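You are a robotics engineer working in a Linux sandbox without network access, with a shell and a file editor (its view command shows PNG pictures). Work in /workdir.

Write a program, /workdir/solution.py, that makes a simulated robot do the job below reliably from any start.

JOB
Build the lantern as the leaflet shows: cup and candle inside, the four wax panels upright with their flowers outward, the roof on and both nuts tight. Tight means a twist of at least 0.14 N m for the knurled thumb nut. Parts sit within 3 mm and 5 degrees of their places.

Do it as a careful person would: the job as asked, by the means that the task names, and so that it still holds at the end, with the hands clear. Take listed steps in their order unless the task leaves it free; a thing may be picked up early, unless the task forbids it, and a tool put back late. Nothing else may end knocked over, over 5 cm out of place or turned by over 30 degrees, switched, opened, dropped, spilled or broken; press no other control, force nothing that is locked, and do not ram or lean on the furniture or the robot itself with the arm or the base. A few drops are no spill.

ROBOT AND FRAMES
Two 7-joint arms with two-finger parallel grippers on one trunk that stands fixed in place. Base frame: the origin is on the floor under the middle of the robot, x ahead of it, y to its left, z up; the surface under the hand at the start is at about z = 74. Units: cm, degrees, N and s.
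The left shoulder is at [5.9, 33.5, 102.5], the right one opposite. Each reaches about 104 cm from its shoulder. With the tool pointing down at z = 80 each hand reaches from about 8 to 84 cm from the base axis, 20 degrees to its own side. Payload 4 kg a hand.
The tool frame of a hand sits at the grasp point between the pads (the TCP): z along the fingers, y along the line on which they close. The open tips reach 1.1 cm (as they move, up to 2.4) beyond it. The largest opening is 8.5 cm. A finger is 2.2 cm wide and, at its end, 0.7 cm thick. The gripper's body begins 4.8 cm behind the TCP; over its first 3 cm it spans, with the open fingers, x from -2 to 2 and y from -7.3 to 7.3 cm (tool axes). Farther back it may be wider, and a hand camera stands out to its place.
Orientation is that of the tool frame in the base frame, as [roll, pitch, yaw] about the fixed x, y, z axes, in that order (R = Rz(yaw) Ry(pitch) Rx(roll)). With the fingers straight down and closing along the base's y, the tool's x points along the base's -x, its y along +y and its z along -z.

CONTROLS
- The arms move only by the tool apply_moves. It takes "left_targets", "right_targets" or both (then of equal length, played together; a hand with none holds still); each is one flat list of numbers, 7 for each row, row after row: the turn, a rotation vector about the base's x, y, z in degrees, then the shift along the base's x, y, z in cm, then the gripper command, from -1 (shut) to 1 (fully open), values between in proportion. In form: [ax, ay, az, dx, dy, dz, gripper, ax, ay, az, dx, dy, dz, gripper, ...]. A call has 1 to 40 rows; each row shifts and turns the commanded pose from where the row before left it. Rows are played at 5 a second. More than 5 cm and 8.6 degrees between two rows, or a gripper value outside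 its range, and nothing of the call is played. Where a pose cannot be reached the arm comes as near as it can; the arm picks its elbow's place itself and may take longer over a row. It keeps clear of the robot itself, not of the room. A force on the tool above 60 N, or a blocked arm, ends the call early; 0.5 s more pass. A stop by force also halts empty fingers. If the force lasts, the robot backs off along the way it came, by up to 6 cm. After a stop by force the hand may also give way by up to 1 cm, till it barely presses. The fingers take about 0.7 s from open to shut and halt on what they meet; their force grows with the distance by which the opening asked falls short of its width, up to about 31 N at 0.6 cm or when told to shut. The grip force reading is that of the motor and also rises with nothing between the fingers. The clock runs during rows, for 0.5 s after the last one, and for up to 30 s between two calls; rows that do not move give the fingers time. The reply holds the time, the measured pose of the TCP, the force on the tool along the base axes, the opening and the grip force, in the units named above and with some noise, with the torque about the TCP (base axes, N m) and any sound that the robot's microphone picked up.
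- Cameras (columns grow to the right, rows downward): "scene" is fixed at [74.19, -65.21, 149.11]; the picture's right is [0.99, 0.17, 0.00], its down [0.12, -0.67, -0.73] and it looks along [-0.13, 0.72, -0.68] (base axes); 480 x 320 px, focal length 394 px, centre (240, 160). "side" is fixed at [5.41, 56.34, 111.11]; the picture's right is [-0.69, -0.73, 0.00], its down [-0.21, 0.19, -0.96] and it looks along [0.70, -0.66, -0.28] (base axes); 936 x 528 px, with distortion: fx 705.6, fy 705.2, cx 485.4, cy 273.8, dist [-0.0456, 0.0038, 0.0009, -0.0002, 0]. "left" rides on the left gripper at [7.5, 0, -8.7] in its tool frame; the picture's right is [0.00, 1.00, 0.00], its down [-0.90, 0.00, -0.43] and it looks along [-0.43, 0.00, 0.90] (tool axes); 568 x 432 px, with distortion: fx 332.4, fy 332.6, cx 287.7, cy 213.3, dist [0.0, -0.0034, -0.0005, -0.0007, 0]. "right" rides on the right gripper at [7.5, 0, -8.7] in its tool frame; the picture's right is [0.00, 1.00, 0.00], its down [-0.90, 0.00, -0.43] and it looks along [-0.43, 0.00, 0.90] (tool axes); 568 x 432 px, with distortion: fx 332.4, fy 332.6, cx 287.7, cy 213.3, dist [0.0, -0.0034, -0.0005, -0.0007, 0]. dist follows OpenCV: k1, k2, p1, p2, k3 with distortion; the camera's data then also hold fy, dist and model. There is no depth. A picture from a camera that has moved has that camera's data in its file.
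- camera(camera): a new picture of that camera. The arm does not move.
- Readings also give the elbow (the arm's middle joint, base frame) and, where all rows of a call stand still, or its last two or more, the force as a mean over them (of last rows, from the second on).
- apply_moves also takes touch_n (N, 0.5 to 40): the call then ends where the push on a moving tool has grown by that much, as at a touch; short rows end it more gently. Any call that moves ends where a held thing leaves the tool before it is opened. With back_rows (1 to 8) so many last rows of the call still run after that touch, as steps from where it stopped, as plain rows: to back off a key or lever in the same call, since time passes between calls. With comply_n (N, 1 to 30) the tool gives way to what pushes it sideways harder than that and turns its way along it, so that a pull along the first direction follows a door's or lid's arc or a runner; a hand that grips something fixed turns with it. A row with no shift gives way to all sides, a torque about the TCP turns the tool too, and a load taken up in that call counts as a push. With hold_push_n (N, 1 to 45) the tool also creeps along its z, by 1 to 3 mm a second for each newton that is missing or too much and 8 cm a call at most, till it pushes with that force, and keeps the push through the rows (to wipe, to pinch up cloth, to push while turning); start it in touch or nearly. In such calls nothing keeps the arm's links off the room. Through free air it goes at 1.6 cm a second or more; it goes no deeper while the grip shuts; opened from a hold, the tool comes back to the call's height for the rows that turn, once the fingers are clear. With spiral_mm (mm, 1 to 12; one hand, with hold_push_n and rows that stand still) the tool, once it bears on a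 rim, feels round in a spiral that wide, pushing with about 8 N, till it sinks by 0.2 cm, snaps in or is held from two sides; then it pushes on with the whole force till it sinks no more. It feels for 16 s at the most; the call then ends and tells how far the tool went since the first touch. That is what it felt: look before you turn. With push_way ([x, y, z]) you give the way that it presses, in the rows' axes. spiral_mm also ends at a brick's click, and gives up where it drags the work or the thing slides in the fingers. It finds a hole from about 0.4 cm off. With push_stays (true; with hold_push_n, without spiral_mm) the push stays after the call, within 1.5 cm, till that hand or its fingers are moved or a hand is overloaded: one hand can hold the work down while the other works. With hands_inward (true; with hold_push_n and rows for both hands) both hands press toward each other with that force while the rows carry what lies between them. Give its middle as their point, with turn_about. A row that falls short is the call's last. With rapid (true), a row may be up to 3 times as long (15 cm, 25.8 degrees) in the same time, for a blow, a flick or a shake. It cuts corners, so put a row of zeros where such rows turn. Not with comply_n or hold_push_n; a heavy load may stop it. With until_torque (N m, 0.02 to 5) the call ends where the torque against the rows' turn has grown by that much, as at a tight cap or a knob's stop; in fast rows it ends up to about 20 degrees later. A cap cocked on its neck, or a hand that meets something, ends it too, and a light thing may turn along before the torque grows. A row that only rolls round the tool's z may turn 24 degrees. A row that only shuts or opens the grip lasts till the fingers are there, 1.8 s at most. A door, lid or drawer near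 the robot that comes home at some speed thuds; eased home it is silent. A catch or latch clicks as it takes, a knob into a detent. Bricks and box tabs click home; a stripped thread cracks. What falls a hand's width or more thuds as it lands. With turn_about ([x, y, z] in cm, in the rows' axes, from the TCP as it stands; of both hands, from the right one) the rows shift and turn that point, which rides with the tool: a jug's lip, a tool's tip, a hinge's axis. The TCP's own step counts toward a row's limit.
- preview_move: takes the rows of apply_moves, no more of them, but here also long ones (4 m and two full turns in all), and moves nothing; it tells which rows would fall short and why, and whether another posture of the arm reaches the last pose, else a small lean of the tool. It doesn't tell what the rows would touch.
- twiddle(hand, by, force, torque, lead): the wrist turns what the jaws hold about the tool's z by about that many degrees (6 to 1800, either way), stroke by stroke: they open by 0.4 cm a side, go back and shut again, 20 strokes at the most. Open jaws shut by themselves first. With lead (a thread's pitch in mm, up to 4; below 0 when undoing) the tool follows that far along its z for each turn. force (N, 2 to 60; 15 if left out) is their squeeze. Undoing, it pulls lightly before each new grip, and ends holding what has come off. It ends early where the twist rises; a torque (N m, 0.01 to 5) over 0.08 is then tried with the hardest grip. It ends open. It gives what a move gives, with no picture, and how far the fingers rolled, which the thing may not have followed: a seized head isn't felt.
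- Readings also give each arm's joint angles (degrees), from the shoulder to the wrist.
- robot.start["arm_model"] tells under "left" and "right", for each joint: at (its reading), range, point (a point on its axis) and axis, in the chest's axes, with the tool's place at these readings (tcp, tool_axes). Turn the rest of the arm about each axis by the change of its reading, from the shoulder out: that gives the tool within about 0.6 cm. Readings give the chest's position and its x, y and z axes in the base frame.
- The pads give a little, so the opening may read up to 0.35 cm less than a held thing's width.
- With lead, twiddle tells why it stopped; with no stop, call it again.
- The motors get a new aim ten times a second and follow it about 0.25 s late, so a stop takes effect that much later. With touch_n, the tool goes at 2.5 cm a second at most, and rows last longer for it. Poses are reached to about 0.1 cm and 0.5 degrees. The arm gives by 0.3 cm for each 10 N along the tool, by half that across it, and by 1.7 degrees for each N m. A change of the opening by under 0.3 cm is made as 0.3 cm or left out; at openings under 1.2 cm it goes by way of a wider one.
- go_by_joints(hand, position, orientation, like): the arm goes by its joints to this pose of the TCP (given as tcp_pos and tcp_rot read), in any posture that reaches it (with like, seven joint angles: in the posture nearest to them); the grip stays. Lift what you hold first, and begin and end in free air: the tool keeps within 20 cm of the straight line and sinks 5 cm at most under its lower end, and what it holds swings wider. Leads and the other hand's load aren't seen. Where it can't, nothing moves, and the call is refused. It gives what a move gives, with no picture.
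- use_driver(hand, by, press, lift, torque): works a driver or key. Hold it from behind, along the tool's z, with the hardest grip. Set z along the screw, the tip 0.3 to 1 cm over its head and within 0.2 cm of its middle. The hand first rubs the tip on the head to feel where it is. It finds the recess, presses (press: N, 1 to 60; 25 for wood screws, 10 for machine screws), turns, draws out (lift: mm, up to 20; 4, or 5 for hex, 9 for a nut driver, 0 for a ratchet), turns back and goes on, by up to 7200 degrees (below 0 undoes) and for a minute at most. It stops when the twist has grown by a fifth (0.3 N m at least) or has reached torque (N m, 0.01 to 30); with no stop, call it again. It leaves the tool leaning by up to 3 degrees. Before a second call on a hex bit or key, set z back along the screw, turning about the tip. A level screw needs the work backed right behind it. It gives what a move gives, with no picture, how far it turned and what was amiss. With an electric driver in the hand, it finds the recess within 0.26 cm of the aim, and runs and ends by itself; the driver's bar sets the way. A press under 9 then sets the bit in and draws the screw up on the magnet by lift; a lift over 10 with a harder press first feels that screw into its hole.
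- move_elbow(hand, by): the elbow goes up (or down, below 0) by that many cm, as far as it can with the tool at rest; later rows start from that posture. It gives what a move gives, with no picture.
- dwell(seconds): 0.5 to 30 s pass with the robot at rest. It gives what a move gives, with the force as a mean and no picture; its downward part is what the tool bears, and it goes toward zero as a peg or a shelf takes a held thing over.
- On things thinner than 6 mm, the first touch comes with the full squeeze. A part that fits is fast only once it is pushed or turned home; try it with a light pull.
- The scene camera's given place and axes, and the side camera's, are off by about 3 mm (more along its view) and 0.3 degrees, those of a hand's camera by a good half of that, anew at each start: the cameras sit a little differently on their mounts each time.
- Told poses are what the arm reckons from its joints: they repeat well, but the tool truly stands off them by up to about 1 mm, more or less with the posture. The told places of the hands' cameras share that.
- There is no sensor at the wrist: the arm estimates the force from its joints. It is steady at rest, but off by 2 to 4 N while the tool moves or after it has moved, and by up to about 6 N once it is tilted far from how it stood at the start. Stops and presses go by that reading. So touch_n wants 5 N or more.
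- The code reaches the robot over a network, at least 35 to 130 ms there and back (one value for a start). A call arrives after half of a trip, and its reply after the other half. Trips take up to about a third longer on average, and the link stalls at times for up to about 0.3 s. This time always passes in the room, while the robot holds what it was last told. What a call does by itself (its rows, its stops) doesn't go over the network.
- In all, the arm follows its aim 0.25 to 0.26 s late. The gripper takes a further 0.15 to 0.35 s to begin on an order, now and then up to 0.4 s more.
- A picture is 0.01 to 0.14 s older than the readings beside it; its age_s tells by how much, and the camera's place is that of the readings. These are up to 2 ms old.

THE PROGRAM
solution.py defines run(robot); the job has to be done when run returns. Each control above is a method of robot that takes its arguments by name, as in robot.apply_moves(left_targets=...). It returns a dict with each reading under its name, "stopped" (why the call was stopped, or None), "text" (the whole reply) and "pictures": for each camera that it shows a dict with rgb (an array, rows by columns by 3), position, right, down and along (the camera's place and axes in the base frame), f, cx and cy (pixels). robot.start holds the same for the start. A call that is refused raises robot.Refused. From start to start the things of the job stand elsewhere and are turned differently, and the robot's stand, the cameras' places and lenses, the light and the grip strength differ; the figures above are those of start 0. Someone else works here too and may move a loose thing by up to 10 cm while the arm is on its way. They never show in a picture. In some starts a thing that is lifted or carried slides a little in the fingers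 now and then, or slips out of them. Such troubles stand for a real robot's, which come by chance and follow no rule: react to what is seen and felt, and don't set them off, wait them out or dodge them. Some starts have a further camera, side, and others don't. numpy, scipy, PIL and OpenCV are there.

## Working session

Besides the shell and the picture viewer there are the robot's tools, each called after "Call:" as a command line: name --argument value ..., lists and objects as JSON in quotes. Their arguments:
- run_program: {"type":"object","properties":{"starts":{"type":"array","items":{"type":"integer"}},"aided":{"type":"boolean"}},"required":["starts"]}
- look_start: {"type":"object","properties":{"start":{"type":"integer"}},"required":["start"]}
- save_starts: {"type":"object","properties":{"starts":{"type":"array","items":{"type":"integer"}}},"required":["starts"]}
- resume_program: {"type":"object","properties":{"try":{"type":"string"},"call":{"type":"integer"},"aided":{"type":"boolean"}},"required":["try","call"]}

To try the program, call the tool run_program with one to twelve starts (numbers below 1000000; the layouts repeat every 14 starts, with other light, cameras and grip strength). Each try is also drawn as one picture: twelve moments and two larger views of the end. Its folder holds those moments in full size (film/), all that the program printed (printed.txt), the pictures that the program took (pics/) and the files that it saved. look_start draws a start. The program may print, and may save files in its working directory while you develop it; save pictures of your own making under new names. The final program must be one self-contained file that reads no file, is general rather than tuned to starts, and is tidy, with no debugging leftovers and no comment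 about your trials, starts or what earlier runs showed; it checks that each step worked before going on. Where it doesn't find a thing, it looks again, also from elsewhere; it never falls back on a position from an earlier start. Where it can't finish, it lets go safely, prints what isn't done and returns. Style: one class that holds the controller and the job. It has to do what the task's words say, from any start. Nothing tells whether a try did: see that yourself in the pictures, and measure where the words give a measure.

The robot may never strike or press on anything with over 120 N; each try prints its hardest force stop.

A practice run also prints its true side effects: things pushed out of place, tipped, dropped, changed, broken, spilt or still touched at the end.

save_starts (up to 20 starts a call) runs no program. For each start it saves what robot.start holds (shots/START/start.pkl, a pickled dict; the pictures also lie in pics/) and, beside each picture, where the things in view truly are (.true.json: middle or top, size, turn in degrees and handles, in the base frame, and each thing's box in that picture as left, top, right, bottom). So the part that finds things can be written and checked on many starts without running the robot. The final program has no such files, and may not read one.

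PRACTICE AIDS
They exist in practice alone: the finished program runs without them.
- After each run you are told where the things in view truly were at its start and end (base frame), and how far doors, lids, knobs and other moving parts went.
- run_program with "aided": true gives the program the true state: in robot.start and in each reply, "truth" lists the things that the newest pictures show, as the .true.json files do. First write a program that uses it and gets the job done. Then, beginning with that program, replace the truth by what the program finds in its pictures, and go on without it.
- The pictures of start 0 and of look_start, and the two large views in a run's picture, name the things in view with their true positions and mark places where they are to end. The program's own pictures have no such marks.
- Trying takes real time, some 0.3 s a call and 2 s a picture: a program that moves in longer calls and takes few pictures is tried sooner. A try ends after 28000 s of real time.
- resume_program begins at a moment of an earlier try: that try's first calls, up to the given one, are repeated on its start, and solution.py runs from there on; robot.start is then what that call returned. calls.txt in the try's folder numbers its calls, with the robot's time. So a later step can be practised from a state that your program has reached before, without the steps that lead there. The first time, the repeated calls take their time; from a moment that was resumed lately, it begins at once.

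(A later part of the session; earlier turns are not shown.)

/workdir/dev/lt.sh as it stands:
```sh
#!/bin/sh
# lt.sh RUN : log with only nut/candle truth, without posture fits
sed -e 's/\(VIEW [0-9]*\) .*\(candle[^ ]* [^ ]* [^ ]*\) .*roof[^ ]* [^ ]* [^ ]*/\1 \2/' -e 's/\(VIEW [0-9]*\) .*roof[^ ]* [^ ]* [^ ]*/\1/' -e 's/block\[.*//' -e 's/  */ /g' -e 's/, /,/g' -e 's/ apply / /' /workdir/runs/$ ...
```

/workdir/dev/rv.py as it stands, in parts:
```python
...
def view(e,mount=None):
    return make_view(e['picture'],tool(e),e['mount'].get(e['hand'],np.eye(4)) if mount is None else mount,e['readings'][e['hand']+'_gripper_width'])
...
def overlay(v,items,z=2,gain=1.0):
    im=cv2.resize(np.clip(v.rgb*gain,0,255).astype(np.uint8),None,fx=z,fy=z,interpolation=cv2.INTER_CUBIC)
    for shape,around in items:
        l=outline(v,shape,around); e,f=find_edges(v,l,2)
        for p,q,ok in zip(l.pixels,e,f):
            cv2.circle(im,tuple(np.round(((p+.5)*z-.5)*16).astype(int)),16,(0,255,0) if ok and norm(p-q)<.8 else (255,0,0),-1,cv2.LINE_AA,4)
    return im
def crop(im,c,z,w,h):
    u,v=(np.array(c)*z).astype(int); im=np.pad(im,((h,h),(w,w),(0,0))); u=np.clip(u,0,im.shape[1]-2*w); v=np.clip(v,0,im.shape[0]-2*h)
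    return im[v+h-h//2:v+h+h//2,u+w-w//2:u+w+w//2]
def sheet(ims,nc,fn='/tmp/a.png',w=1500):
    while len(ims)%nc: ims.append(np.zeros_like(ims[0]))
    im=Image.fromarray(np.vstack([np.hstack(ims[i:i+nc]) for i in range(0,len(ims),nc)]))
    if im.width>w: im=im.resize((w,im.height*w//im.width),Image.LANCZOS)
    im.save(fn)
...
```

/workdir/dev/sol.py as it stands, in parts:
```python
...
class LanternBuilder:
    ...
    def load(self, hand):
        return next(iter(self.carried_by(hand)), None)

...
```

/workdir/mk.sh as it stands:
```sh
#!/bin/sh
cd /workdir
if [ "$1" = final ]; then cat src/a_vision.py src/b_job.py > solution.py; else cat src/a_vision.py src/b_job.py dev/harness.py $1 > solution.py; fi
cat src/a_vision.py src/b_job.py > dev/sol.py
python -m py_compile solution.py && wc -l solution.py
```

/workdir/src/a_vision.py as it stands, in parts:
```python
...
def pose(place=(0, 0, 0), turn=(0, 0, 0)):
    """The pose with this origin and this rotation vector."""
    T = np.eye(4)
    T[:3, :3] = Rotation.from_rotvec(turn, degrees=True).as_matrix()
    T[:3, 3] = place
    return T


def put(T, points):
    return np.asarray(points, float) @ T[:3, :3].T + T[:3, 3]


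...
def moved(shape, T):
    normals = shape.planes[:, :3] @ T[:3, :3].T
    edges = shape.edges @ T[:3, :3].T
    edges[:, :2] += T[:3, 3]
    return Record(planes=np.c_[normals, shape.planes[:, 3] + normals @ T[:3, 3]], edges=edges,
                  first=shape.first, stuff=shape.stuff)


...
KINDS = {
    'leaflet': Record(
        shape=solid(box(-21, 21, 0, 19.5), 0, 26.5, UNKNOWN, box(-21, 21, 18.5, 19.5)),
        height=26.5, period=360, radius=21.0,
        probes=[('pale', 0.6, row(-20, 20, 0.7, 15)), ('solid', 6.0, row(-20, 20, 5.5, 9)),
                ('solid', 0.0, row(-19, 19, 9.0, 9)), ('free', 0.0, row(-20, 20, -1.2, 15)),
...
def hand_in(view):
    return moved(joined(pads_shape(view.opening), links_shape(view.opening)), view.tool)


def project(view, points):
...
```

```bash
cd /workdir && dev/lt.sh 018_start19 | grep -v "^ fit\|mount" | cut -c1-230 | grep -n -B12 -A4 "blocked\|did not get" | head -90
```

```text
82- > shift fake fn [55] <[1.03 0. 0.85] y0.0 t90.0>
83- > pick left fake <[64.89 31.88 76.39] y45.4 t55.0>
84- #61 l n39 t150.2 p[62.34,29.53,78.82] r[179.9,-55.2,45.2] F[-1.5,-1.0,2.2] w3.64 g0.0 J3,7 2.6,21.2 
85- #62 VIEW 20 candle[81.3,-10.0,76.7]y125 nut[57.7,-21.9,74.8]y84 nut[65.9,32.7,74.8]y126 
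86- #63 l n2 t151.3 p[63.25,30.11,77.98] r[-179.7,-54.7,45.4] F[-1.6,-1.0,2.2] w3.64 g0.0 J3,7 2.8,22.4 
87- #64 VIEW 21 candle[81.3,-10.0,76.7]y125 nut[57.7,-21.9,74.8]y84 nut[65.9,32.7,74.8]y126 
88- #65 l n4 t152.8 p[64.37,31.25,76.87] r[179.9,-55.2,45.7] F[-1.6,-1.5,2.5] w3.64 g0.0 J3,7 3.8,20.8 
89- #66 l n1 t153.6 p[64.62,31.53,76.63] r[-180.0,-55.1,45.6] F[-1.2,-1.3,2.1] w3.64 g0.1 J3,7 4.0,20.7 
90- #67 l n1 t154.4 p[64.85,31.64,76.41] r[179.9,-55.1,45.7] F[-1.7,-1.6,2.9] w3.64 g0.1 J3,7 4.1,20.7 
91- #68 l n1 t155.2 p[64.84,31.65,76.42] r[179.9,-55.1,45.6] F[-1.8,-1.6,2.8] w3.64 g0.0 J3,7 4.1,20.6 
92- #69 l n1 t156.6 p[64.84,31.64,76.41] r[179.9,-55.1,45.6] F[-1.6,-1.5,2.9] w2.04 g40.8 J3,7 4.1,20.6 
93- > set_down left <[66.01 32.15 75.03] y90.4 t90.0> 11.50
94: #70 l n24 t162.4 p[64.96,31.72,88.99] r[179.1,27.1,84.9] F[0.1,0.2,-1.8] w2.04 g40.8 J3,7 -58.1,85.7 stopped in row 23 (left hand): the arm was blocked (hand on something outside); the commanded pose is now the measured one L<[64
95- TEXT the left wrist leant on something,up to 54 N | hardest press of base,trunk or arm so far: 43 N | stops so far: 1
96: ! set_down: stopped in row 23 (left hand): the arm was blocked (hand on something outside); the commanded pose is now the measured one
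97: ! shift: stopped in row 23 (left hand): the arm was blocked (hand on something outside); the commanded pose is now the measured one
98: ! tip: stopped in row 23 (left hand): the arm was blocked (hand on something outside); the commanded pose is now the measured one
99- > put_back left
100- > set_down left <[65.93 32.83 74. ] y45.6 t0.0> 12.00
101- #71 l n19 t166.8 p[64.78,31.73,88.29] r[-179.9,-54.9,45.4] F[-0.8,-1.1,1.3] w2.04 g40.7 J3,7 -25.2,38.9 L<[65.9 32.88 85.87] y45.5 t0.2>
102- TEXT hardest press of base,trunk or arm so far: 43 N | stops so far: 1
--
850- #441 VIEW 150 candle[81.3,-10.0,76.7]y125 nut[65.4,-22.1,74.8]y-63t180 nut[66.0,32.7,74.8]y126 leaflet[86.4,10.6,87.3]y-42 
851- #442 l n13 t1005.2 p[47.06,33.61,103.92] r[-180.0,-0.1,-0.1] F[-0.3,0.0,0.2] w8.53 g0.0 J3,7 3.8,2.2 
852- TEXT hardest press of base,trunk or arm so far: 43 N | stops so far: 1
853- #443 r n9 t1007.6 p[53.87,-13.91,105.95] r[-179.9,-12.0,22.1] F[0.4,-0.1,-3.0] w8.48 g0.0 J3,7 -9.7,-2.6 
854- TEXT hardest press of base,trunk or arm so far: 43 N | stops so far: 1
855- #444 VIEW 151 candle[81.3,-10.0,76.7]y125 nut[65.4,-22.1,74.8]y-63t180 nut[66.0,32.7,74.8]y126 
856- #445 r n11 t1010.5 p[79.2,-13.8,106.04] r[179.9,-25.2,15.2] F[-1.3,1.0,-2.1] w8.48 g0.0 J3,7 -5.4,-0.9 
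857- TEXT hardest press of base,trunk or arm so far: 43 N | stops so far: 1
858- #446 VIEW 152 candle[81.3,-10.0,76.7]y125 nut[65.4,-22.1,74.8]y-63t180 nut[66.0,32.7,74.8]y126 leaflet[86.4,10.6,87.3]y-42 
859- > find_dropped 4 recs candle
860- #447 r n21 t1015.7 p[75.79,-13.45,98.8] r[-179.8,-13.7,-40.7] F[1.1,1.0,-2.3] w8.48 g0.1 J3,7 14.7,-57.4 
861- TEXT right hand out of reach,approached as far as the arm can: row 10 (row 10: joint 4 at its end (1 is at the shoulder); short by 0.4 cm and 4.0 degrees) | hardest press of base,trunk or arm so far: 43 N | stops so far: 1
862: ! find_dropped: the right hand did not get where it was sent
863: ! survey: the right hand did not get where it was sent
864-Traceback (most recent call last):
865- File "solution.py",line 1502,in step
866- try: f(); break
867- ~^^
--
906- if name not in self.things and not (name in toppling and self.find_dropped(beside,name)):
907- ~~~~~~~~~~~~~~~~~^^^^^^^^^^^^^^
908- File "solution.py",line 1434,in g
909- try: r = f(self,*a,**k)
910- ~^^^^^^^^^^^^^^^
911- File "solution.py",line 921,in find_dropped
912- close = [altered(view,screens=around) for view in self.look_around(hand,T)]
913- ~~~~~~~~~~~~~~~~^^^^^^^^^
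914- File "solution.py",line 864,in look_around
915- self.travel(hand,downward((*T[:2,3],TABLE_Z + 17),self.azimuth(hand,T) + spin))
916- ~~~~~~~~~~~^^^^^^^^^^^^^^^^^^^^^^^^^^^^^^^^^^^^^^^^^^^^^^^^^^^^^^^^^^^^^^^^^^^^^^^^^
917- File "solution.py",line 777,in travel
918: raise Trouble(f'the {hand} hand did not get where it was sent')
919:<run_path>.Trouble: the right hand did not get where it was sent
920-
921-FINAL frame[58.8,-5.4,79.0]y166 cup[74.8,-13.4,75.1]y-21 candle[81.3,-10.0,76.7]y125 panel[42.1,5.1,78.2]y-62 panel[46.4,7.4,78.2]y-62 panel[50.6,9.6,78.2]y-62 panel[54.9,11.8,78.2]y-62 roof[70.9,-33.4,76.3]y-38 nut[65.4,-22.1,74.
922-END [] cpu 96.00230562 {'frame': '<[58.84 -5.33 74. ] y165.9 t0.0>','leaflet': '<[80.4 3.2 74. ] y-42.0 t0.0>','block': '<[48.49 8.53 74. ] y117.9 t0.0>','roof': '<[ 71.04 -33.34 74. ] y51.8 t0.0>','cup': '<[ 74.92 -13.32 74. ] y0
```

```bash
cd /workdir && ls runs/018_start19 runs/018_start19/film | head -40; ls start0/pics; ls shots | head -30
```

```text
runs/018_start19:
calls.txt
film
film.png
log.txt
pics
printed.txt
solution.py
views.pkl

runs/018_start19/film:
00_0s.png
01_43s.png
02_70s.png
03_121s.png
04_192s.png
05_245s.png
06_336s.png
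07_420s.png
08_599s.png
09_828s.png
10_924s.png
11_1016s.png
000_left.json
000_left.png
000_right.json
000_right.png
000_scene.json
000_scene.png
000_side.json
000_side.png
0
1
10
100
101
102
103
104
105
106
107
108
109
11
110
111
112
113
114
115
116
117
118
119
12
13
2
3
4
5
```

View /workdir/runs/018_start19/film/04_192s.png

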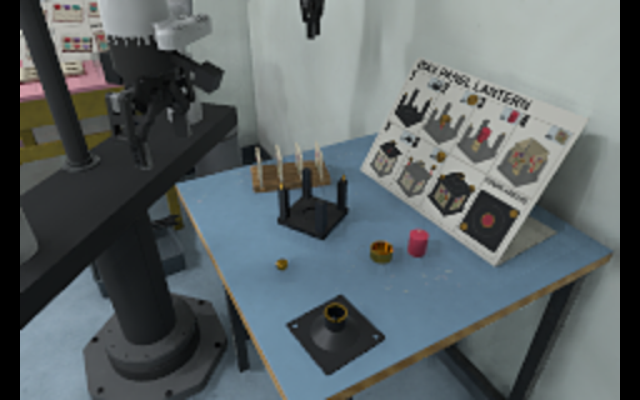

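View /workdir/start0/pics/000_side.png

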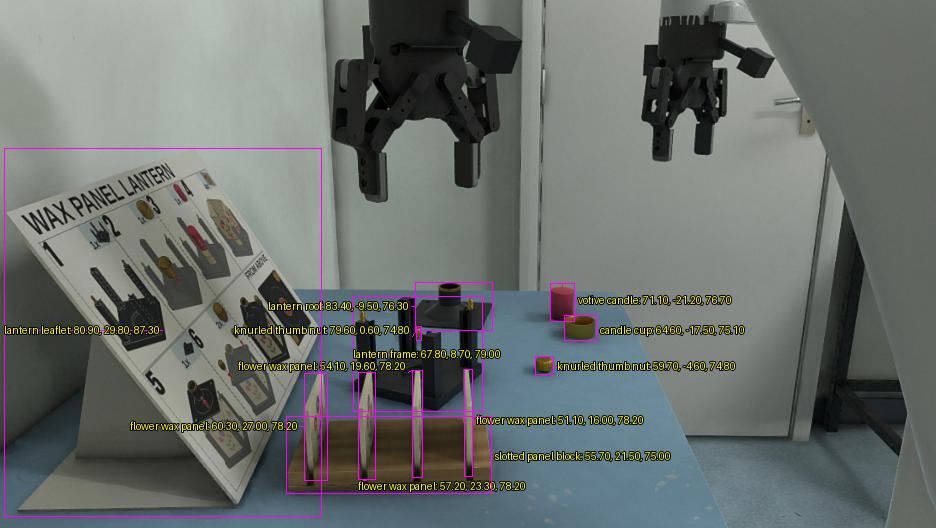

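```bash
cd /workdir && for r in 2 19 11; do echo == $r; cat runs/018_start$r/printed.txt | cut -c1-200 | head -24; dev/lt.sh 018_start$r | grep "POSTURE\|fit upturned\|fit toppled" | cut -c1-150 | head -40; done
```

```text
== 2
lay trouble stopped in row 18 (left hand): the arm was blocked (hand on something outside); the commanded pose is now the measured one
lay ['nut 1', 'toppled nut 2']
over ['nut 1', 'upturned nut 2']
up trouble the upturned nut 2 is no longer where it was
up trouble the upturned nut 2 is no longer where it was
up trouble the upturned nut 2 is no longer where it was
up ['nut 1', 'upturned nut 2']
up trouble the upturned nut 2 is no longer where it was
up trouble there is no way to put the upturned nut 2 where it is needed
up trouble there is no way to put the upturned nut 2 where it is needed
up ['nut 1', 'upturned nut 2']
lay ['toppled candle']
up ['candle']
 POSTURE nut sup 0.89 <[65.16 5.29 74. ] y-6.6 t0.0>
 POSTURE nut sup 0.80 <[62.06 36.13 74. ] y-0.1 t0.0>
 POSTURE nut sup 0.87 <[65.15 5.3 74. ] y-8.1 t0.0>
 POSTURE toppled nut sup 0.77 <[59.89 26.02 74. ] y126.6 t0.0>
 POSTURE nut sup 0.85 <[65.15 5.27 74. ] y-4.5 t0.0>
 POSTURE upturned nut sup 0.56 <[61. 27.04 74. ] y119.5 t0.0>
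 fit upturned nut sup 0.54 n 52 d [-0.19 0.31 0. ] r [-0. 0. -0.19] -> <[60.82 27.35 74. ] y119.3 t0.0>
 fit upturned nut sup 0.43 n 52 d [-0.02 0.02 0. ] r [-0. 0. -0.07] -> <[60.79 27.37 74. ] y119.3 t0.0>
 POSTURE nut sup 0.84 <[65.16 5.29 74. ] y-8.1 t0.0>
 POSTURE upturned nut sup 0.59 <[61.01 27.03 74. ] y-179.7 t0.0>
 fit upturned nut sup 0.52 n 52 d [-0.36 -0. 0. ] r [-0. -0. 0.05] -> <[60.65 27.03 74. ] y-179.7 t0.0>
 fit upturned nut sup 0.43 n 52 d [-0.06 -0.05 0. ] r [-0. -0. -0.04] -> <[60.59 26.99 74. ] y-179.7 t0.0>
 POSTURE nut sup 0.87 <[65.17 5.29 74. ] y-0.2 t0.0>
 POSTURE upturned nut sup 0.59 <[61.01 27.02 74. ] y117.3 t0.0>
 fit upturned nut sup 0.43 n 52 d [ 0.17 -0.33 0. ] r [ 0. 0. -0.07] -> <[61.18 26.68 74. ] y117.2 t0.0>
 POSTURE nut sup 0.89 <[65.17 5.29 74. ] y-2.1 t0.0>
 POSTURE upturned nut sup 0.57 <[61.02 27. 74. ] y-60.9 t0.0>
 POSTURE nut sup 0.87 <[65.16 5.28 74. ] y-2.9 t0.0>
 POSTURE upturned nut sup 0.56 <[61. 27.01 74. ] y-61.0 t0.0>
 fit upturned nut sup 0.52 n 52 d [-0.16 0.32 0. ] r [-0. -0. -0.12] -> <[60.83 27.33 74. ] y-61.1 t0.0>
 fit upturned nut sup 0.44 n 52 d [-0.02 -0. 0. ] r [-0. -0. -0.06] -> <[60.82 27.33 74. ] y-61.2 t0.0>
 POSTURE nut sup 0.86 <[65.17 5.3 74. ] y-5.8 t0.0>
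 POSTURE upturned nut sup 0.59 <[60.99 27.03 74. ] y152.3 t0.0>
 POSTURE nut sup 0.86 <[65.17 5.29 74. ] y-5.0 t0.0>
 POSTURE upturned nut sup 0.59 <[61. 27.02 74. ] y-151.0 t0.0>
 POSTURE nut sup 0.88 <[65.18 5.3 74. ] y-2.3 t0.0>
 POSTURE upturned nut sup 0.58 <[61.02 27.03 74. ] y-60.7 t0.0>
 POSTURE nut sup 0.89 <[65.16 5.3 74. ] y-6.8 t0.0>
 POSTURE upturned nut sup 0.58 <[60.99 27.01 74. ] y58.6 t0.0>
 POSTURE toppled candle sup 0.87 <[ 65.77 -26.05 74. ] y88.8 t0.0>
 fit toppled candle sup 0.92 n 102 d [-0.01 -0.02 0. ] r [ 0. -0. 0.21] -> <[ 65.76 -26.07 74. ] y89.0 t0.0>
 fit toppled candle sup 0.93 n 110 d [0.02 0.01 0. ] r [ 0. -0. -0.16] -> <[ 65.78 -26.06 74. ] y88.8 t0.0>
 fit toppled candle sup 0.93 n 100 d [ 0.11 -0.1 0. ] r [-0. 0. 0.57] -> <[ 66.11 -26.1 74. ] y44.3 t0.0>
 fit toppled candle sup 0.93 n 108 d [ 0. -0.03 0. ] r [-0. 0. -0.14] -> <[ 66.11 -26.13 74. ] y44.2 t0.0>
 POSTURE candle sup 0.96 <[ 66.06 -25.84 74. ] y0.9 t0.0>
== 19
lay trouble the fake is no longer where it was
lay trouble stopped in row 23 (left hand): the arm was blocked (hand on something outside); the commanded pose is now the measured one
lay ['nut 1', 'toppled nut 2']
over ['nut 1', 'upturned nut 2']
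up trouble there is no way to put the upturned nut 2 where it is needed
up trouble the upturned nut 2 is no longer where it was
up trouble the upturned nut 2 is no longer where it was
up ['nut 1', 'upturned nut 2']
up trouble the upturned nut 2 is no longer where it was
up trouble there is no way to put the upturned nut 1 where it is needed
up trouble the upturned nut 1 is no longer where it was
up ['upturned nut 1', 'nut 2']
lay trouble there is no way to put the fake where it is needed
  File "solution.py", line 864, in look_around
    self.travel(hand, downward((*T[:2, 3], TABLE_Z + 17), self.azimuth(hand, T) + spin))
    ~~~~~~~~~~~^^^^^^^^^^^^^^^^^^^^^^^^^^^^^^^^^^^^^^^^^^^^^^^^^^^^^^^^^^^^^^^^^^^^^^^^^
  File "solution.py", line 777, in travel
    raise Trouble(f'the {hand} hand did not get where it was sent')
<run_path>.Trouble: the right hand did not get where it was sent

 POSTURE nut sup 0.88 <[ 57.73 -21.91 74. ] y-0.0 t0.0>
 POSTURE nut sup 0.81 <[34.88 4.03 74. ] y-4.8 t0.0>
 POSTURE nut sup 0.73 <[66. 32.83 74. ] y7.5 t0.0>
 POSTURE nut sup 0.89 <[ 57.76 -21.9 74. ] y2.3 t0.0>
 POSTURE nut sup 0.81 <[66.01 32.87 74. ] y3.2 t0.0>
 POSTURE toppled nut sup 0.79 <[ 60.37 -24.61 74. ] y-123.9 t0.0>
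 POSTURE nut sup 0.76 <[65.99 32.87 74. ] y2.7 t0.0>
 POSTURE upturned nut sup 0.54 <[ 61.01 -25.01 74. ] y178.1 t0.0>
 POSTURE nut sup 0.72 <[66.01 32.86 74. ] y2.6 t0.0>
 POSTURE upturned nut sup 0.52 <[ 61.03 -25. 74. ] y-95.8 t0.0>
 fit upturned nut sup 0.49 n 52 d [0.01 0.25 0. ] r [ 0. 0. -0.05] -> <[ 61.04 -24.75 74. ] y-95.9 t0.0>
 fit upturned nut sup 0.38 n 52 d [-0.06 0.09 0. ] r [-0. 0. -0.25] -> <[ 60.99 -24.66 74. ] y-96.1 t0.0>
 POSTURE nut sup 0.77 <[66. 32.85 74. ] y1.4 t0.0>
 POSTURE upturned nut sup 0.55 <[ 61.02 -24.99 74. ] y-59.2 t0.0>
 fit upturned nut sup 0.51 n 54 d [-0.21 0.31 0. ] r [-0. 0. 0.12] -> <[ 60.81 -24.68 74. ] y-59.1 t0.0>
 fit upturned nut sup 0.44 n 52 d [0. 0.02 0. ] r [-0. 0. -0.08] -> <[ 60.81 -24.66 74. ] y-59.2 t0.0>
 POSTURE nut sup 0.77 <[65.99 32.87 74. ] y2.4 t0.0>
 POSTURE upturned nut sup 0.57 <[ 61. -25.04 74. ] y-91.4 t0.0>
 POSTURE nut sup 0.78 <[65.98 32.87 74. ] y2.2 t0.0>
 POSTURE upturned nut sup 0.57 <[ 61.03 -25. 74. ] y-61.1 t0.0>
 fit upturned nut sup 0.54 n 52 d [-0.22 0.29 0. ] r [-0. 0. -0.23] -> <[ 60.81 -24.71 74. ] y-61.3 t0.0>
 fit upturned nut sup 0.46 n 52 d [-0.01 0.07 0. ] r [-0. 0. -0.07] -> <[ 60.8 -24.64 74. ] y-61.4 t0.0>
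 fit upturned nut sup 0.44 n 53 d [ 0.71 -0.16 0. ] r [-0. 0. -0.15] -> <[ 65.71 -22.16 74. ] y-16.3 t0.0>
 POSTURE upturned nut sup 0.55 <[ 65.41 -22.04 74. ] y-1.4 t0.0>
 POSTURE nut sup 0.72 <[66. 32.85 74. ] y0.2 t0.0>
 POSTURE upturned nut sup 0.56 <[ 65.4 -22.04 74. ] y-123.4 t0.0>
 POSTURE nut sup 0.78 <[66. 32.85 74. ] y-1.2 t0.0>
 fit upturned nut sup 0.48 n 52 d [-0.22 -0.3 0. ] r [ 0. 0. -0.09] -> <[ 65.18 -22.34 74. ] y-123.5 t0.0>
 fit upturned nut sup 0.43 n 52 d [-0.03 -0.01 0. ] r [0. 0. 0.06] -> <[ 65.15 -22.35 74. ] y-123.5 t0.0>
 POSTURE upturned nut sup 0.55 <[ 65.41 -22.06 74. ] y-62.2 t0.0>
 POSTURE nut sup 0.78 <[66. 32.87 74. ] y-0.3 t0.0>
 POSTURE upturned nut sup 0.58 <[ 65.41 -22.03 74. ] y-58.5 t0.0>
 POSTURE nut sup 0.77 <[65.97 32.84 74. ] y-1.1 t0.0>
== 11
lay ['nut 1', 'toppled nut 2']
over trouble there is no way to put the fake where it is needed
over trouble there is no way to put the fake where it is needed
over trouble there is no way to put the fake where it is needed
over ['nut 1', 'toppled nut 2']
up ['nut 1', 'nut 2']
up ['nut 1', 'nut 2']
lay ['toppled candle']
up ['candle']
 POSTURE nut sup 0.83 <[69.17 -8.08 74. ] y3.8 t0.0>
 POSTURE toppled nut sup 0.70 <[71.08 -2.83 74. ] y68.6 t0.0>
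 POSTURE nut sup 0.76 <[69.18 -8.09 74. ] y4.7 t0.0>
 POSTURE toppled nut sup 0.70 <[71.06 -2.84 74. ] y68.3 t0.0>
 POSTURE nut sup 0.76 <[69.17 -8.08 74. ] y1.5 t0.0>
 POSTURE toppled nut sup 0.72 <[71.06 -2.82 74. ] y68.4 t0.0>
 POSTURE nut sup 0.82 <[69.17 -8.11 74. ] y3.8 t0.0>
 POSTURE toppled nut sup 0.70 <[71.09 -2.81 74. ] y69.1 t0.0>
 POSTURE nut sup 0.80 <[69.15 -8.09 74. ] y6.0 t0.0>
 POSTURE toppled nut sup 0.72 <[71.07 -2.82 74. ] y68.7 t0.0>
 fit toppled nut sup 0.79 n 62 d [-0.02 0. 0. ] r [-0. 0. 1.62] -> <[71.04 -2.82 74. ] y70.3 t0.0>
 fit toppled nut sup 0.77 n 63 d [ 0.01 -0.02 0. ] r [-0. 0. 0.49] -> <[71.06 -2.84 74. ] y70.8 t0.0>
 POSTURE nut sup 0.79 <[69.17 -8.13 74. ] y1.6 t0.0>
 POSTURE nut sup 0.83 <[71. -2.88 74. ] y-3.2 t0.0>
 POSTURE nut sup 0.81 <[69.17 -8.11 74. ] y2.0 t0.0>
 POSTURE nut sup 0.82 <[71. -2.9 74. ] y-2.8 t0.0>
 POSTURE toppled candle sup 0.81 <[ 58.38 -16.47 74. ] y14.7 t0.0>
 fit toppled candle sup 0.91 n 102 d [-0.01 0.03 -0. ] r [ 0. -0. -0.3] -> <[ 58.37 -16.44 74. ] y14.4 t0.0>
 fit toppled candle sup 0.90 n 109 d [-0.01 -0.01 -0. ] r [ 0. -0. 0.05] -> <[ 58.35 -16.45 74. ] y14.4 t0.0>
 fit toppled candle sup 0.94 n 101 d [-0.25 -0.3 -0. ] r [ 0. -0. 0.16] -> <[ 57.75 -16.3 74. ] y-30.2 t0.0>
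 fit toppled candle sup 0.92 n 108 d [ 0. -0.02 -0. ] r [ 0. 0. -0.2] -> <[ 57.76 -16.32 74. ] y-30.4 t0.0>
 POSTURE candle sup 0.89 <[ 58.07 -15.91 74. ] y-8.3 t0.0>
```

```bash
cd /workdir && python - <<'E'
import pickle,numpy as np
L=pickle.load(open('dev/layouts.pkl','rb'))
print(type(L), len(L))
k=list(L)[0] if isinstance(L,dict) else 0
print(L[k])
E
cat dev/t_fp.py 2>/dev/null | head -40; ls dev *.py
```

```text
<class 'dict'> 14
[('frame', array([67.8,  8.7, 79. ]), -160.0), ('cup', array([ 64.6, -17.5,  75.1]), 61.0), ('candle', array([ 71.1, -21.2,  76.7]), -114.0), ('panel', array([51.1, 16. , 78.2]), -40.0), ('panel', array([54.1, 19.6, 78.2]), -40.0), ('panel', array([57.2, 23.3, 78.2]), -40.0), ('panel', array([60.3, 27. , 78.2]), -40.0), ('roof', array([83.4, -9.5, 76.3]), -53.0), ('nut', array([59.7, -4.6, 74.8]), 74.0), ('nut', array([79.6,  0.6, 74.8]), -45.0), ('block', array([55.7, 21.5, 75. ]), -40.0), ('leaflet', array([80.9, 29.8, 87.3]), -40.0)]
from rv import *
def builder(e):
    b=object.__new__(LanternBuilder); b.things={}; b.done=[]; b.readings=e['readings']; b.mount=e['mount']
    for n,T in e['things'].items():
        if e['carriers'][n] is None: b.record(n,T)
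    for n,T in e['things'].items():
        if e['carriers'][n] is not None: b.record(n,T,e['carriers'][n])
    return b
if __name__=='__main__':
  for run,a,z in (('014_start217',25,35),('014_start215',25,29)):
    V=load(run); views=[view(e) for e in V[a:z]]; b=builder(V[z])
    print(run,{n:b.where(n)[:3,3] for n in b.things if 'panel' in n})
    print([(t['centre'],t['yaw'],t.get('tilt')) for t in V[z-1]['truth']+V[a]['truth'] if 'wax' in t['name']])
    slots=[b.where('block')@pose((0,y,SLOT_FLOOR)) for y in SLOTS]
    colour,zz,points=KINDS['panel'].probes[0]
    for T in slots:
        print(T[:3,3],[round(evidence(vs,colour,put(T,at_height(points,zz))[None]).mean(),2) for vs in (views[:4],views)])
solution.py
tools_list.py

dev:
a_v2.py
a_v3.py
b_job_old.py
b_v2.py
b_v3.py
cam.py
dv.py
exp_base.py
exp_cal.py
exp_nut.py
exp_survey.py
exp_tip.py
exp_tw.py
geo_frame.py
geo_rest.py
harness.py
layouts.pkl
lg.sh
lt.sh
mounts.pkl
rv.py
sheet.py
sol.py
summ.py
t1.py
t_cal.py
t_cal2.py
t_cam.py
t_close.py
t_col.py
t_fit.py
t_fp.py
t_held.py
t_n.py
t_ov.py
t_pad2.py
t_pads.py
t_post.py
t_post2.py
t_prof.py
t_refind.py
t_round.py
t_round2.py
t_search.py
t_slide.py
t_slide2.py
t_slide3.py
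t_slide4.py
t_stock.py
t_sz.py
t_table.py
truth.py
vis0.py
```

```bash
cd /workdir && cat dev/rv.py; dev/lt.sh 018_start2 | grep -B1 "fit upturned" | grep VIEW | cut -c1-100
```

```text
"""helpers to replay logged views"""
import sys,pickle,json,glob; sys.path.insert(0,'/workdir/dev')
import sol as S
from sol import *
from PIL import Image
np.set_printoptions(suppress=True,linewidth=170,precision=3)
def load(run):
    d=sorted(glob.glob(f'/workdir/runs/{run}*'))[0]
    V=pickle.load(open(d+'/views.pkl','rb'))
    for e in V: e['picture']['rgb']=cv2.imdecode(e['picture']['rgb'],1)
    return V
def tool(e):
    h=e['hand']; T=pose(e['readings'][h+'_tcp_pos']); T[:3,:3]=Rotation.from_euler('xyz',e['readings'][h+'_tcp_rot'],degrees=True).as_matrix(); return T
def view(e,mount=None):
    return make_view(e['picture'],tool(e),e['mount'].get(e['hand'],np.eye(4)) if mount is None else mount,e['readings'][e['hand']+'_gripper_width'])
def shapes(e,*but): return [moved(KINDS[kind_of(n)].shape,T) for n,T in e['things'].items() if n not in but]
def overlay(v,items,z=2,gain=1.0):
    im=cv2.resize(np.clip(v.rgb*gain,0,255).astype(np.uint8),None,fx=z,fy=z,interpolation=cv2.INTER_CUBIC)
    for shape,around in items:
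        l=outline(v,shape,around); e,f=find_edges(v,l,2)
        for p,q,ok in zip(l.pixels,e,f):
            cv2.circle(im,tuple(np.round(((p+.5)*z-.5)*16).astype(int)),16,(0,255,0) if ok and norm(p-q)<.8 else (255,0,0),-1,cv2.LINE_AA,4)
    return im
def crop(im,c,z,w,h):
    u,v=(np.array(c)*z).astype(int); im=np.pad(im,((h,h),(w,w),(0,0))); u=np.clip(u,0,im.shape[1]-2*w); v=np.clip(v,0,im.shape[0]-2*h)
    return im[v+h-h//2:v+h+h//2,u+w-w//2:u+w+w//2]
def sheet(ims,nc,fn='/tmp/a.png',w=1500):
    while len(ims)%nc: ims.append(np.zeros_like(ims[0]))
    im=Image.fromarray(np.vstack([np.hstack(ims[i:i+nc]) for i in range(0,len(ims),nc)]))
    if im.width>w: im=im.resize((w,im.height*w//im.width),Image.LANCZOS)
    im.save(fn)
def raw(V,idx,nc=3,w=1500):
    ims=[]
    for i in idx:
        im=V[i]['picture']['rgb'].copy(); cv2.putText(im,str(i),(4,22),0,.8,(255,255,0),2); ims.append(im)
    sheet(ims,nc,w=w)
if __name__=='__main__':
    raw(load(sys.argv[1]),[int(a) for a in sys.argv[2].split(',')],int(sys.argv[3]) if len(sys.argv)>3 else 3)
 #180 VIEW 52 
 #182 VIEW 53 
 #209 VIEW 64 
 #211 VIEW 65 
 #239 VIEW 76 
 #290 VIEW 97 
 #292 VIEW 98 
```

```bash
cd /workdir && ./mk.sh >/dev/null; cd dev && cat > t_up.py <<'E'
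from rv import *
V=load('018_start2'); ims=[]
for i in (49,50,52,53,65):
    e=V[i]; v=view(e)
    T=pose((61.0,27.03,74))
    c=project(v,put(T,[[0,0,.8]]))[0]
    ims.append(crop(overlay(v,[],5),c,5,300,300))
    ims.append(crop(overlay(v,[(moved(KINDS['upturned nut'].shape,T),[hand_in(v)])],5),c,5,300,300))
sheet(ims[0::2]+ims[1::2],5)
print([(t['centre'],t.get('tilt')) for t in V[53]['truth'] if 'nut' in t['name']])
E
python t_up.py
```

```text
[]
```

View /tmp/a.png

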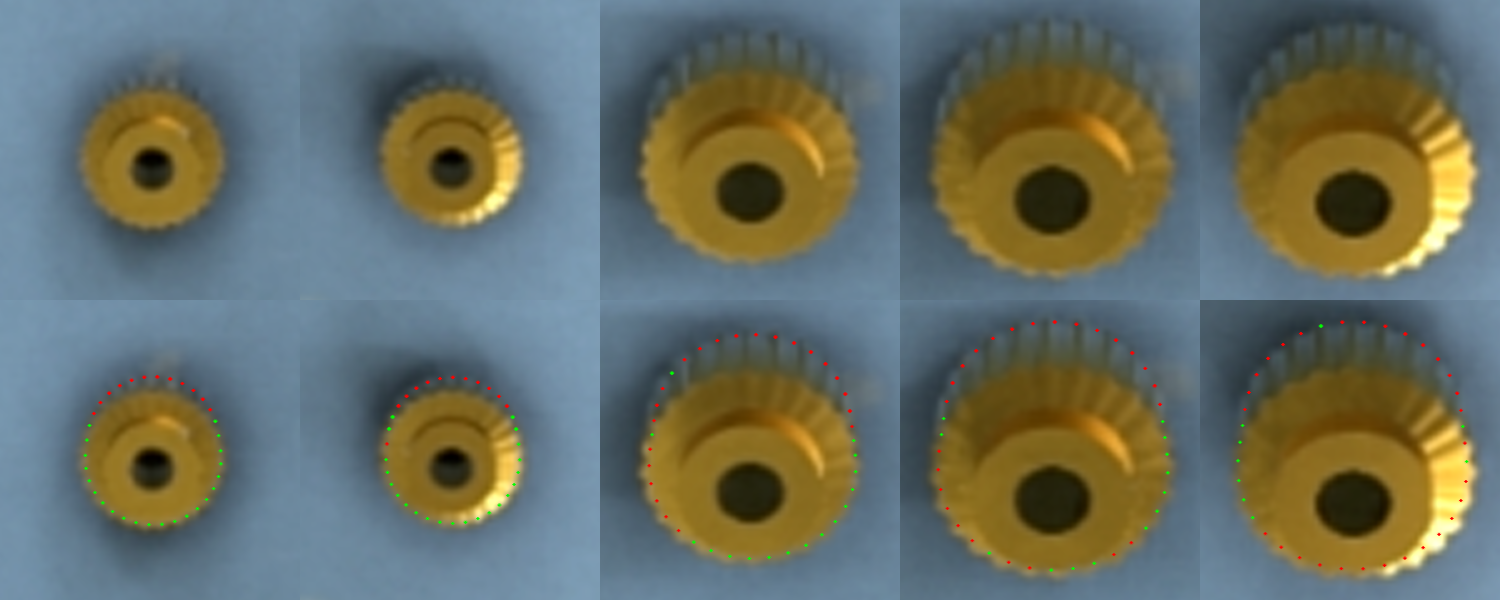

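```bash
cd /workdir && cat dev/t_post2.py; sed -n 305,332p src/a_vision.py; sed -n 305,312p src/b_job.py
```

```text
from rv import *
import re
for run in sys.argv[1:]:
  for d in sorted(glob.glob(f'/workdir/runs/{run}*')):
    V=load(d.split('/')[-1]); L=open(d+'/log.txt').read(); seen=set()
    for m in re.finditer(r'> find_dropped \d+ recs (\w+).*?VIEW (\d+)',L,re.S):
        kind=m.group(1); a=int(m.group(2)); e=V[a]; around=[s for s in shapes(e)]
        close=[altered(view(x),screens=around) for x in V[a:a+3]]
        c=np.mean([tool(x)[:2,3] for x in V[a:a+3]],0)
        tr=min([t for t in e['truth'] if kind in t['name'] and 'cup' not in t['name']],key=lambda t:norm(np.array(t['centre'][:2])-c))
        key=(tuple(tr['centre']),tr.get('tilt'))
        if key in seen: continue
        seen.add(key)
        sc,T=search(close,kind,tr['centre'][:2],4,0.2)[0]
        p,mt=fit_posture(close,kind,T,around)
        print(d[-10:],a,tr['centre'],tr.get('tilt'),'->',p,round(mt.support,2),mt.T[:2,3],round(bearing(mt.T[:3,0])),'score',round(sc,2),'mark',round(likeness(close,'upturned nut' if kind=='nut' else 'toppled candle',mt.T),2))

def tones(rgb):
    """Lightness, yellowness and redness, in which the stuffs differ whatever the shade."""
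    log = np.log(np.maximum(rgb, 0) + 12)
    red, green, blue = np.moveaxis(log, -1, 0)
    return np.stack([log.mean(-1), np.minimum(red + green - 2 * blue, 1.0), np.minimum(2 * (red - green), 1.0)], -1)


TONES = tones(COLOURS)


def balanced(rgb):
    """The picture scaled so that the table, its bluest wide area, has the usual colour."""
    rgb = rgb.astype(np.float32)
    pixels = cv2.blur(rgb, (5, 5))[::4, ::4].reshape(-1, 3)
    pixels = pixels[pixels[:, 2] > 0.6 * np.percentile(pixels[:, 2], 80)]
    blueness = (pixels[:, 2] - pixels[:, 0]) / (pixels[:, 2] + pixels[:, 0] + 1)
    table = np.median(pixels[blueness >= np.percentile(blueness, 65)], 0)
    return rgb * (COLOURS[TABLE] / np.maximum(table, 1))


def colour_maps(rgb):
    """For each colour name, how well each pixel fits it, from 0 to 1."""
    red, green, blue = np.moveaxis(cv2.GaussianBlur(rgb, (0, 0), 0.6), -1, 0)
    light = (red + green + blue) / COLOURS[TABLE].sum()
    warmth = (red - blue) / (red + blue + 20)
    yellow = (green - blue) / (green + blue + 20)
    free = ramp(light, 0.4, 0.52) * ramp(-warmth, 0.05, 0.1)
                return True
        self.things = known
        return False

    def find_dropped(self, views, name):
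        """Looks from close by for a part that may have fallen over, and tells whether it is there."""
        kind, around = kind_of(name), self.shapes()
        for T in self.likely_places(views, name, 0.5)[:3]:
```

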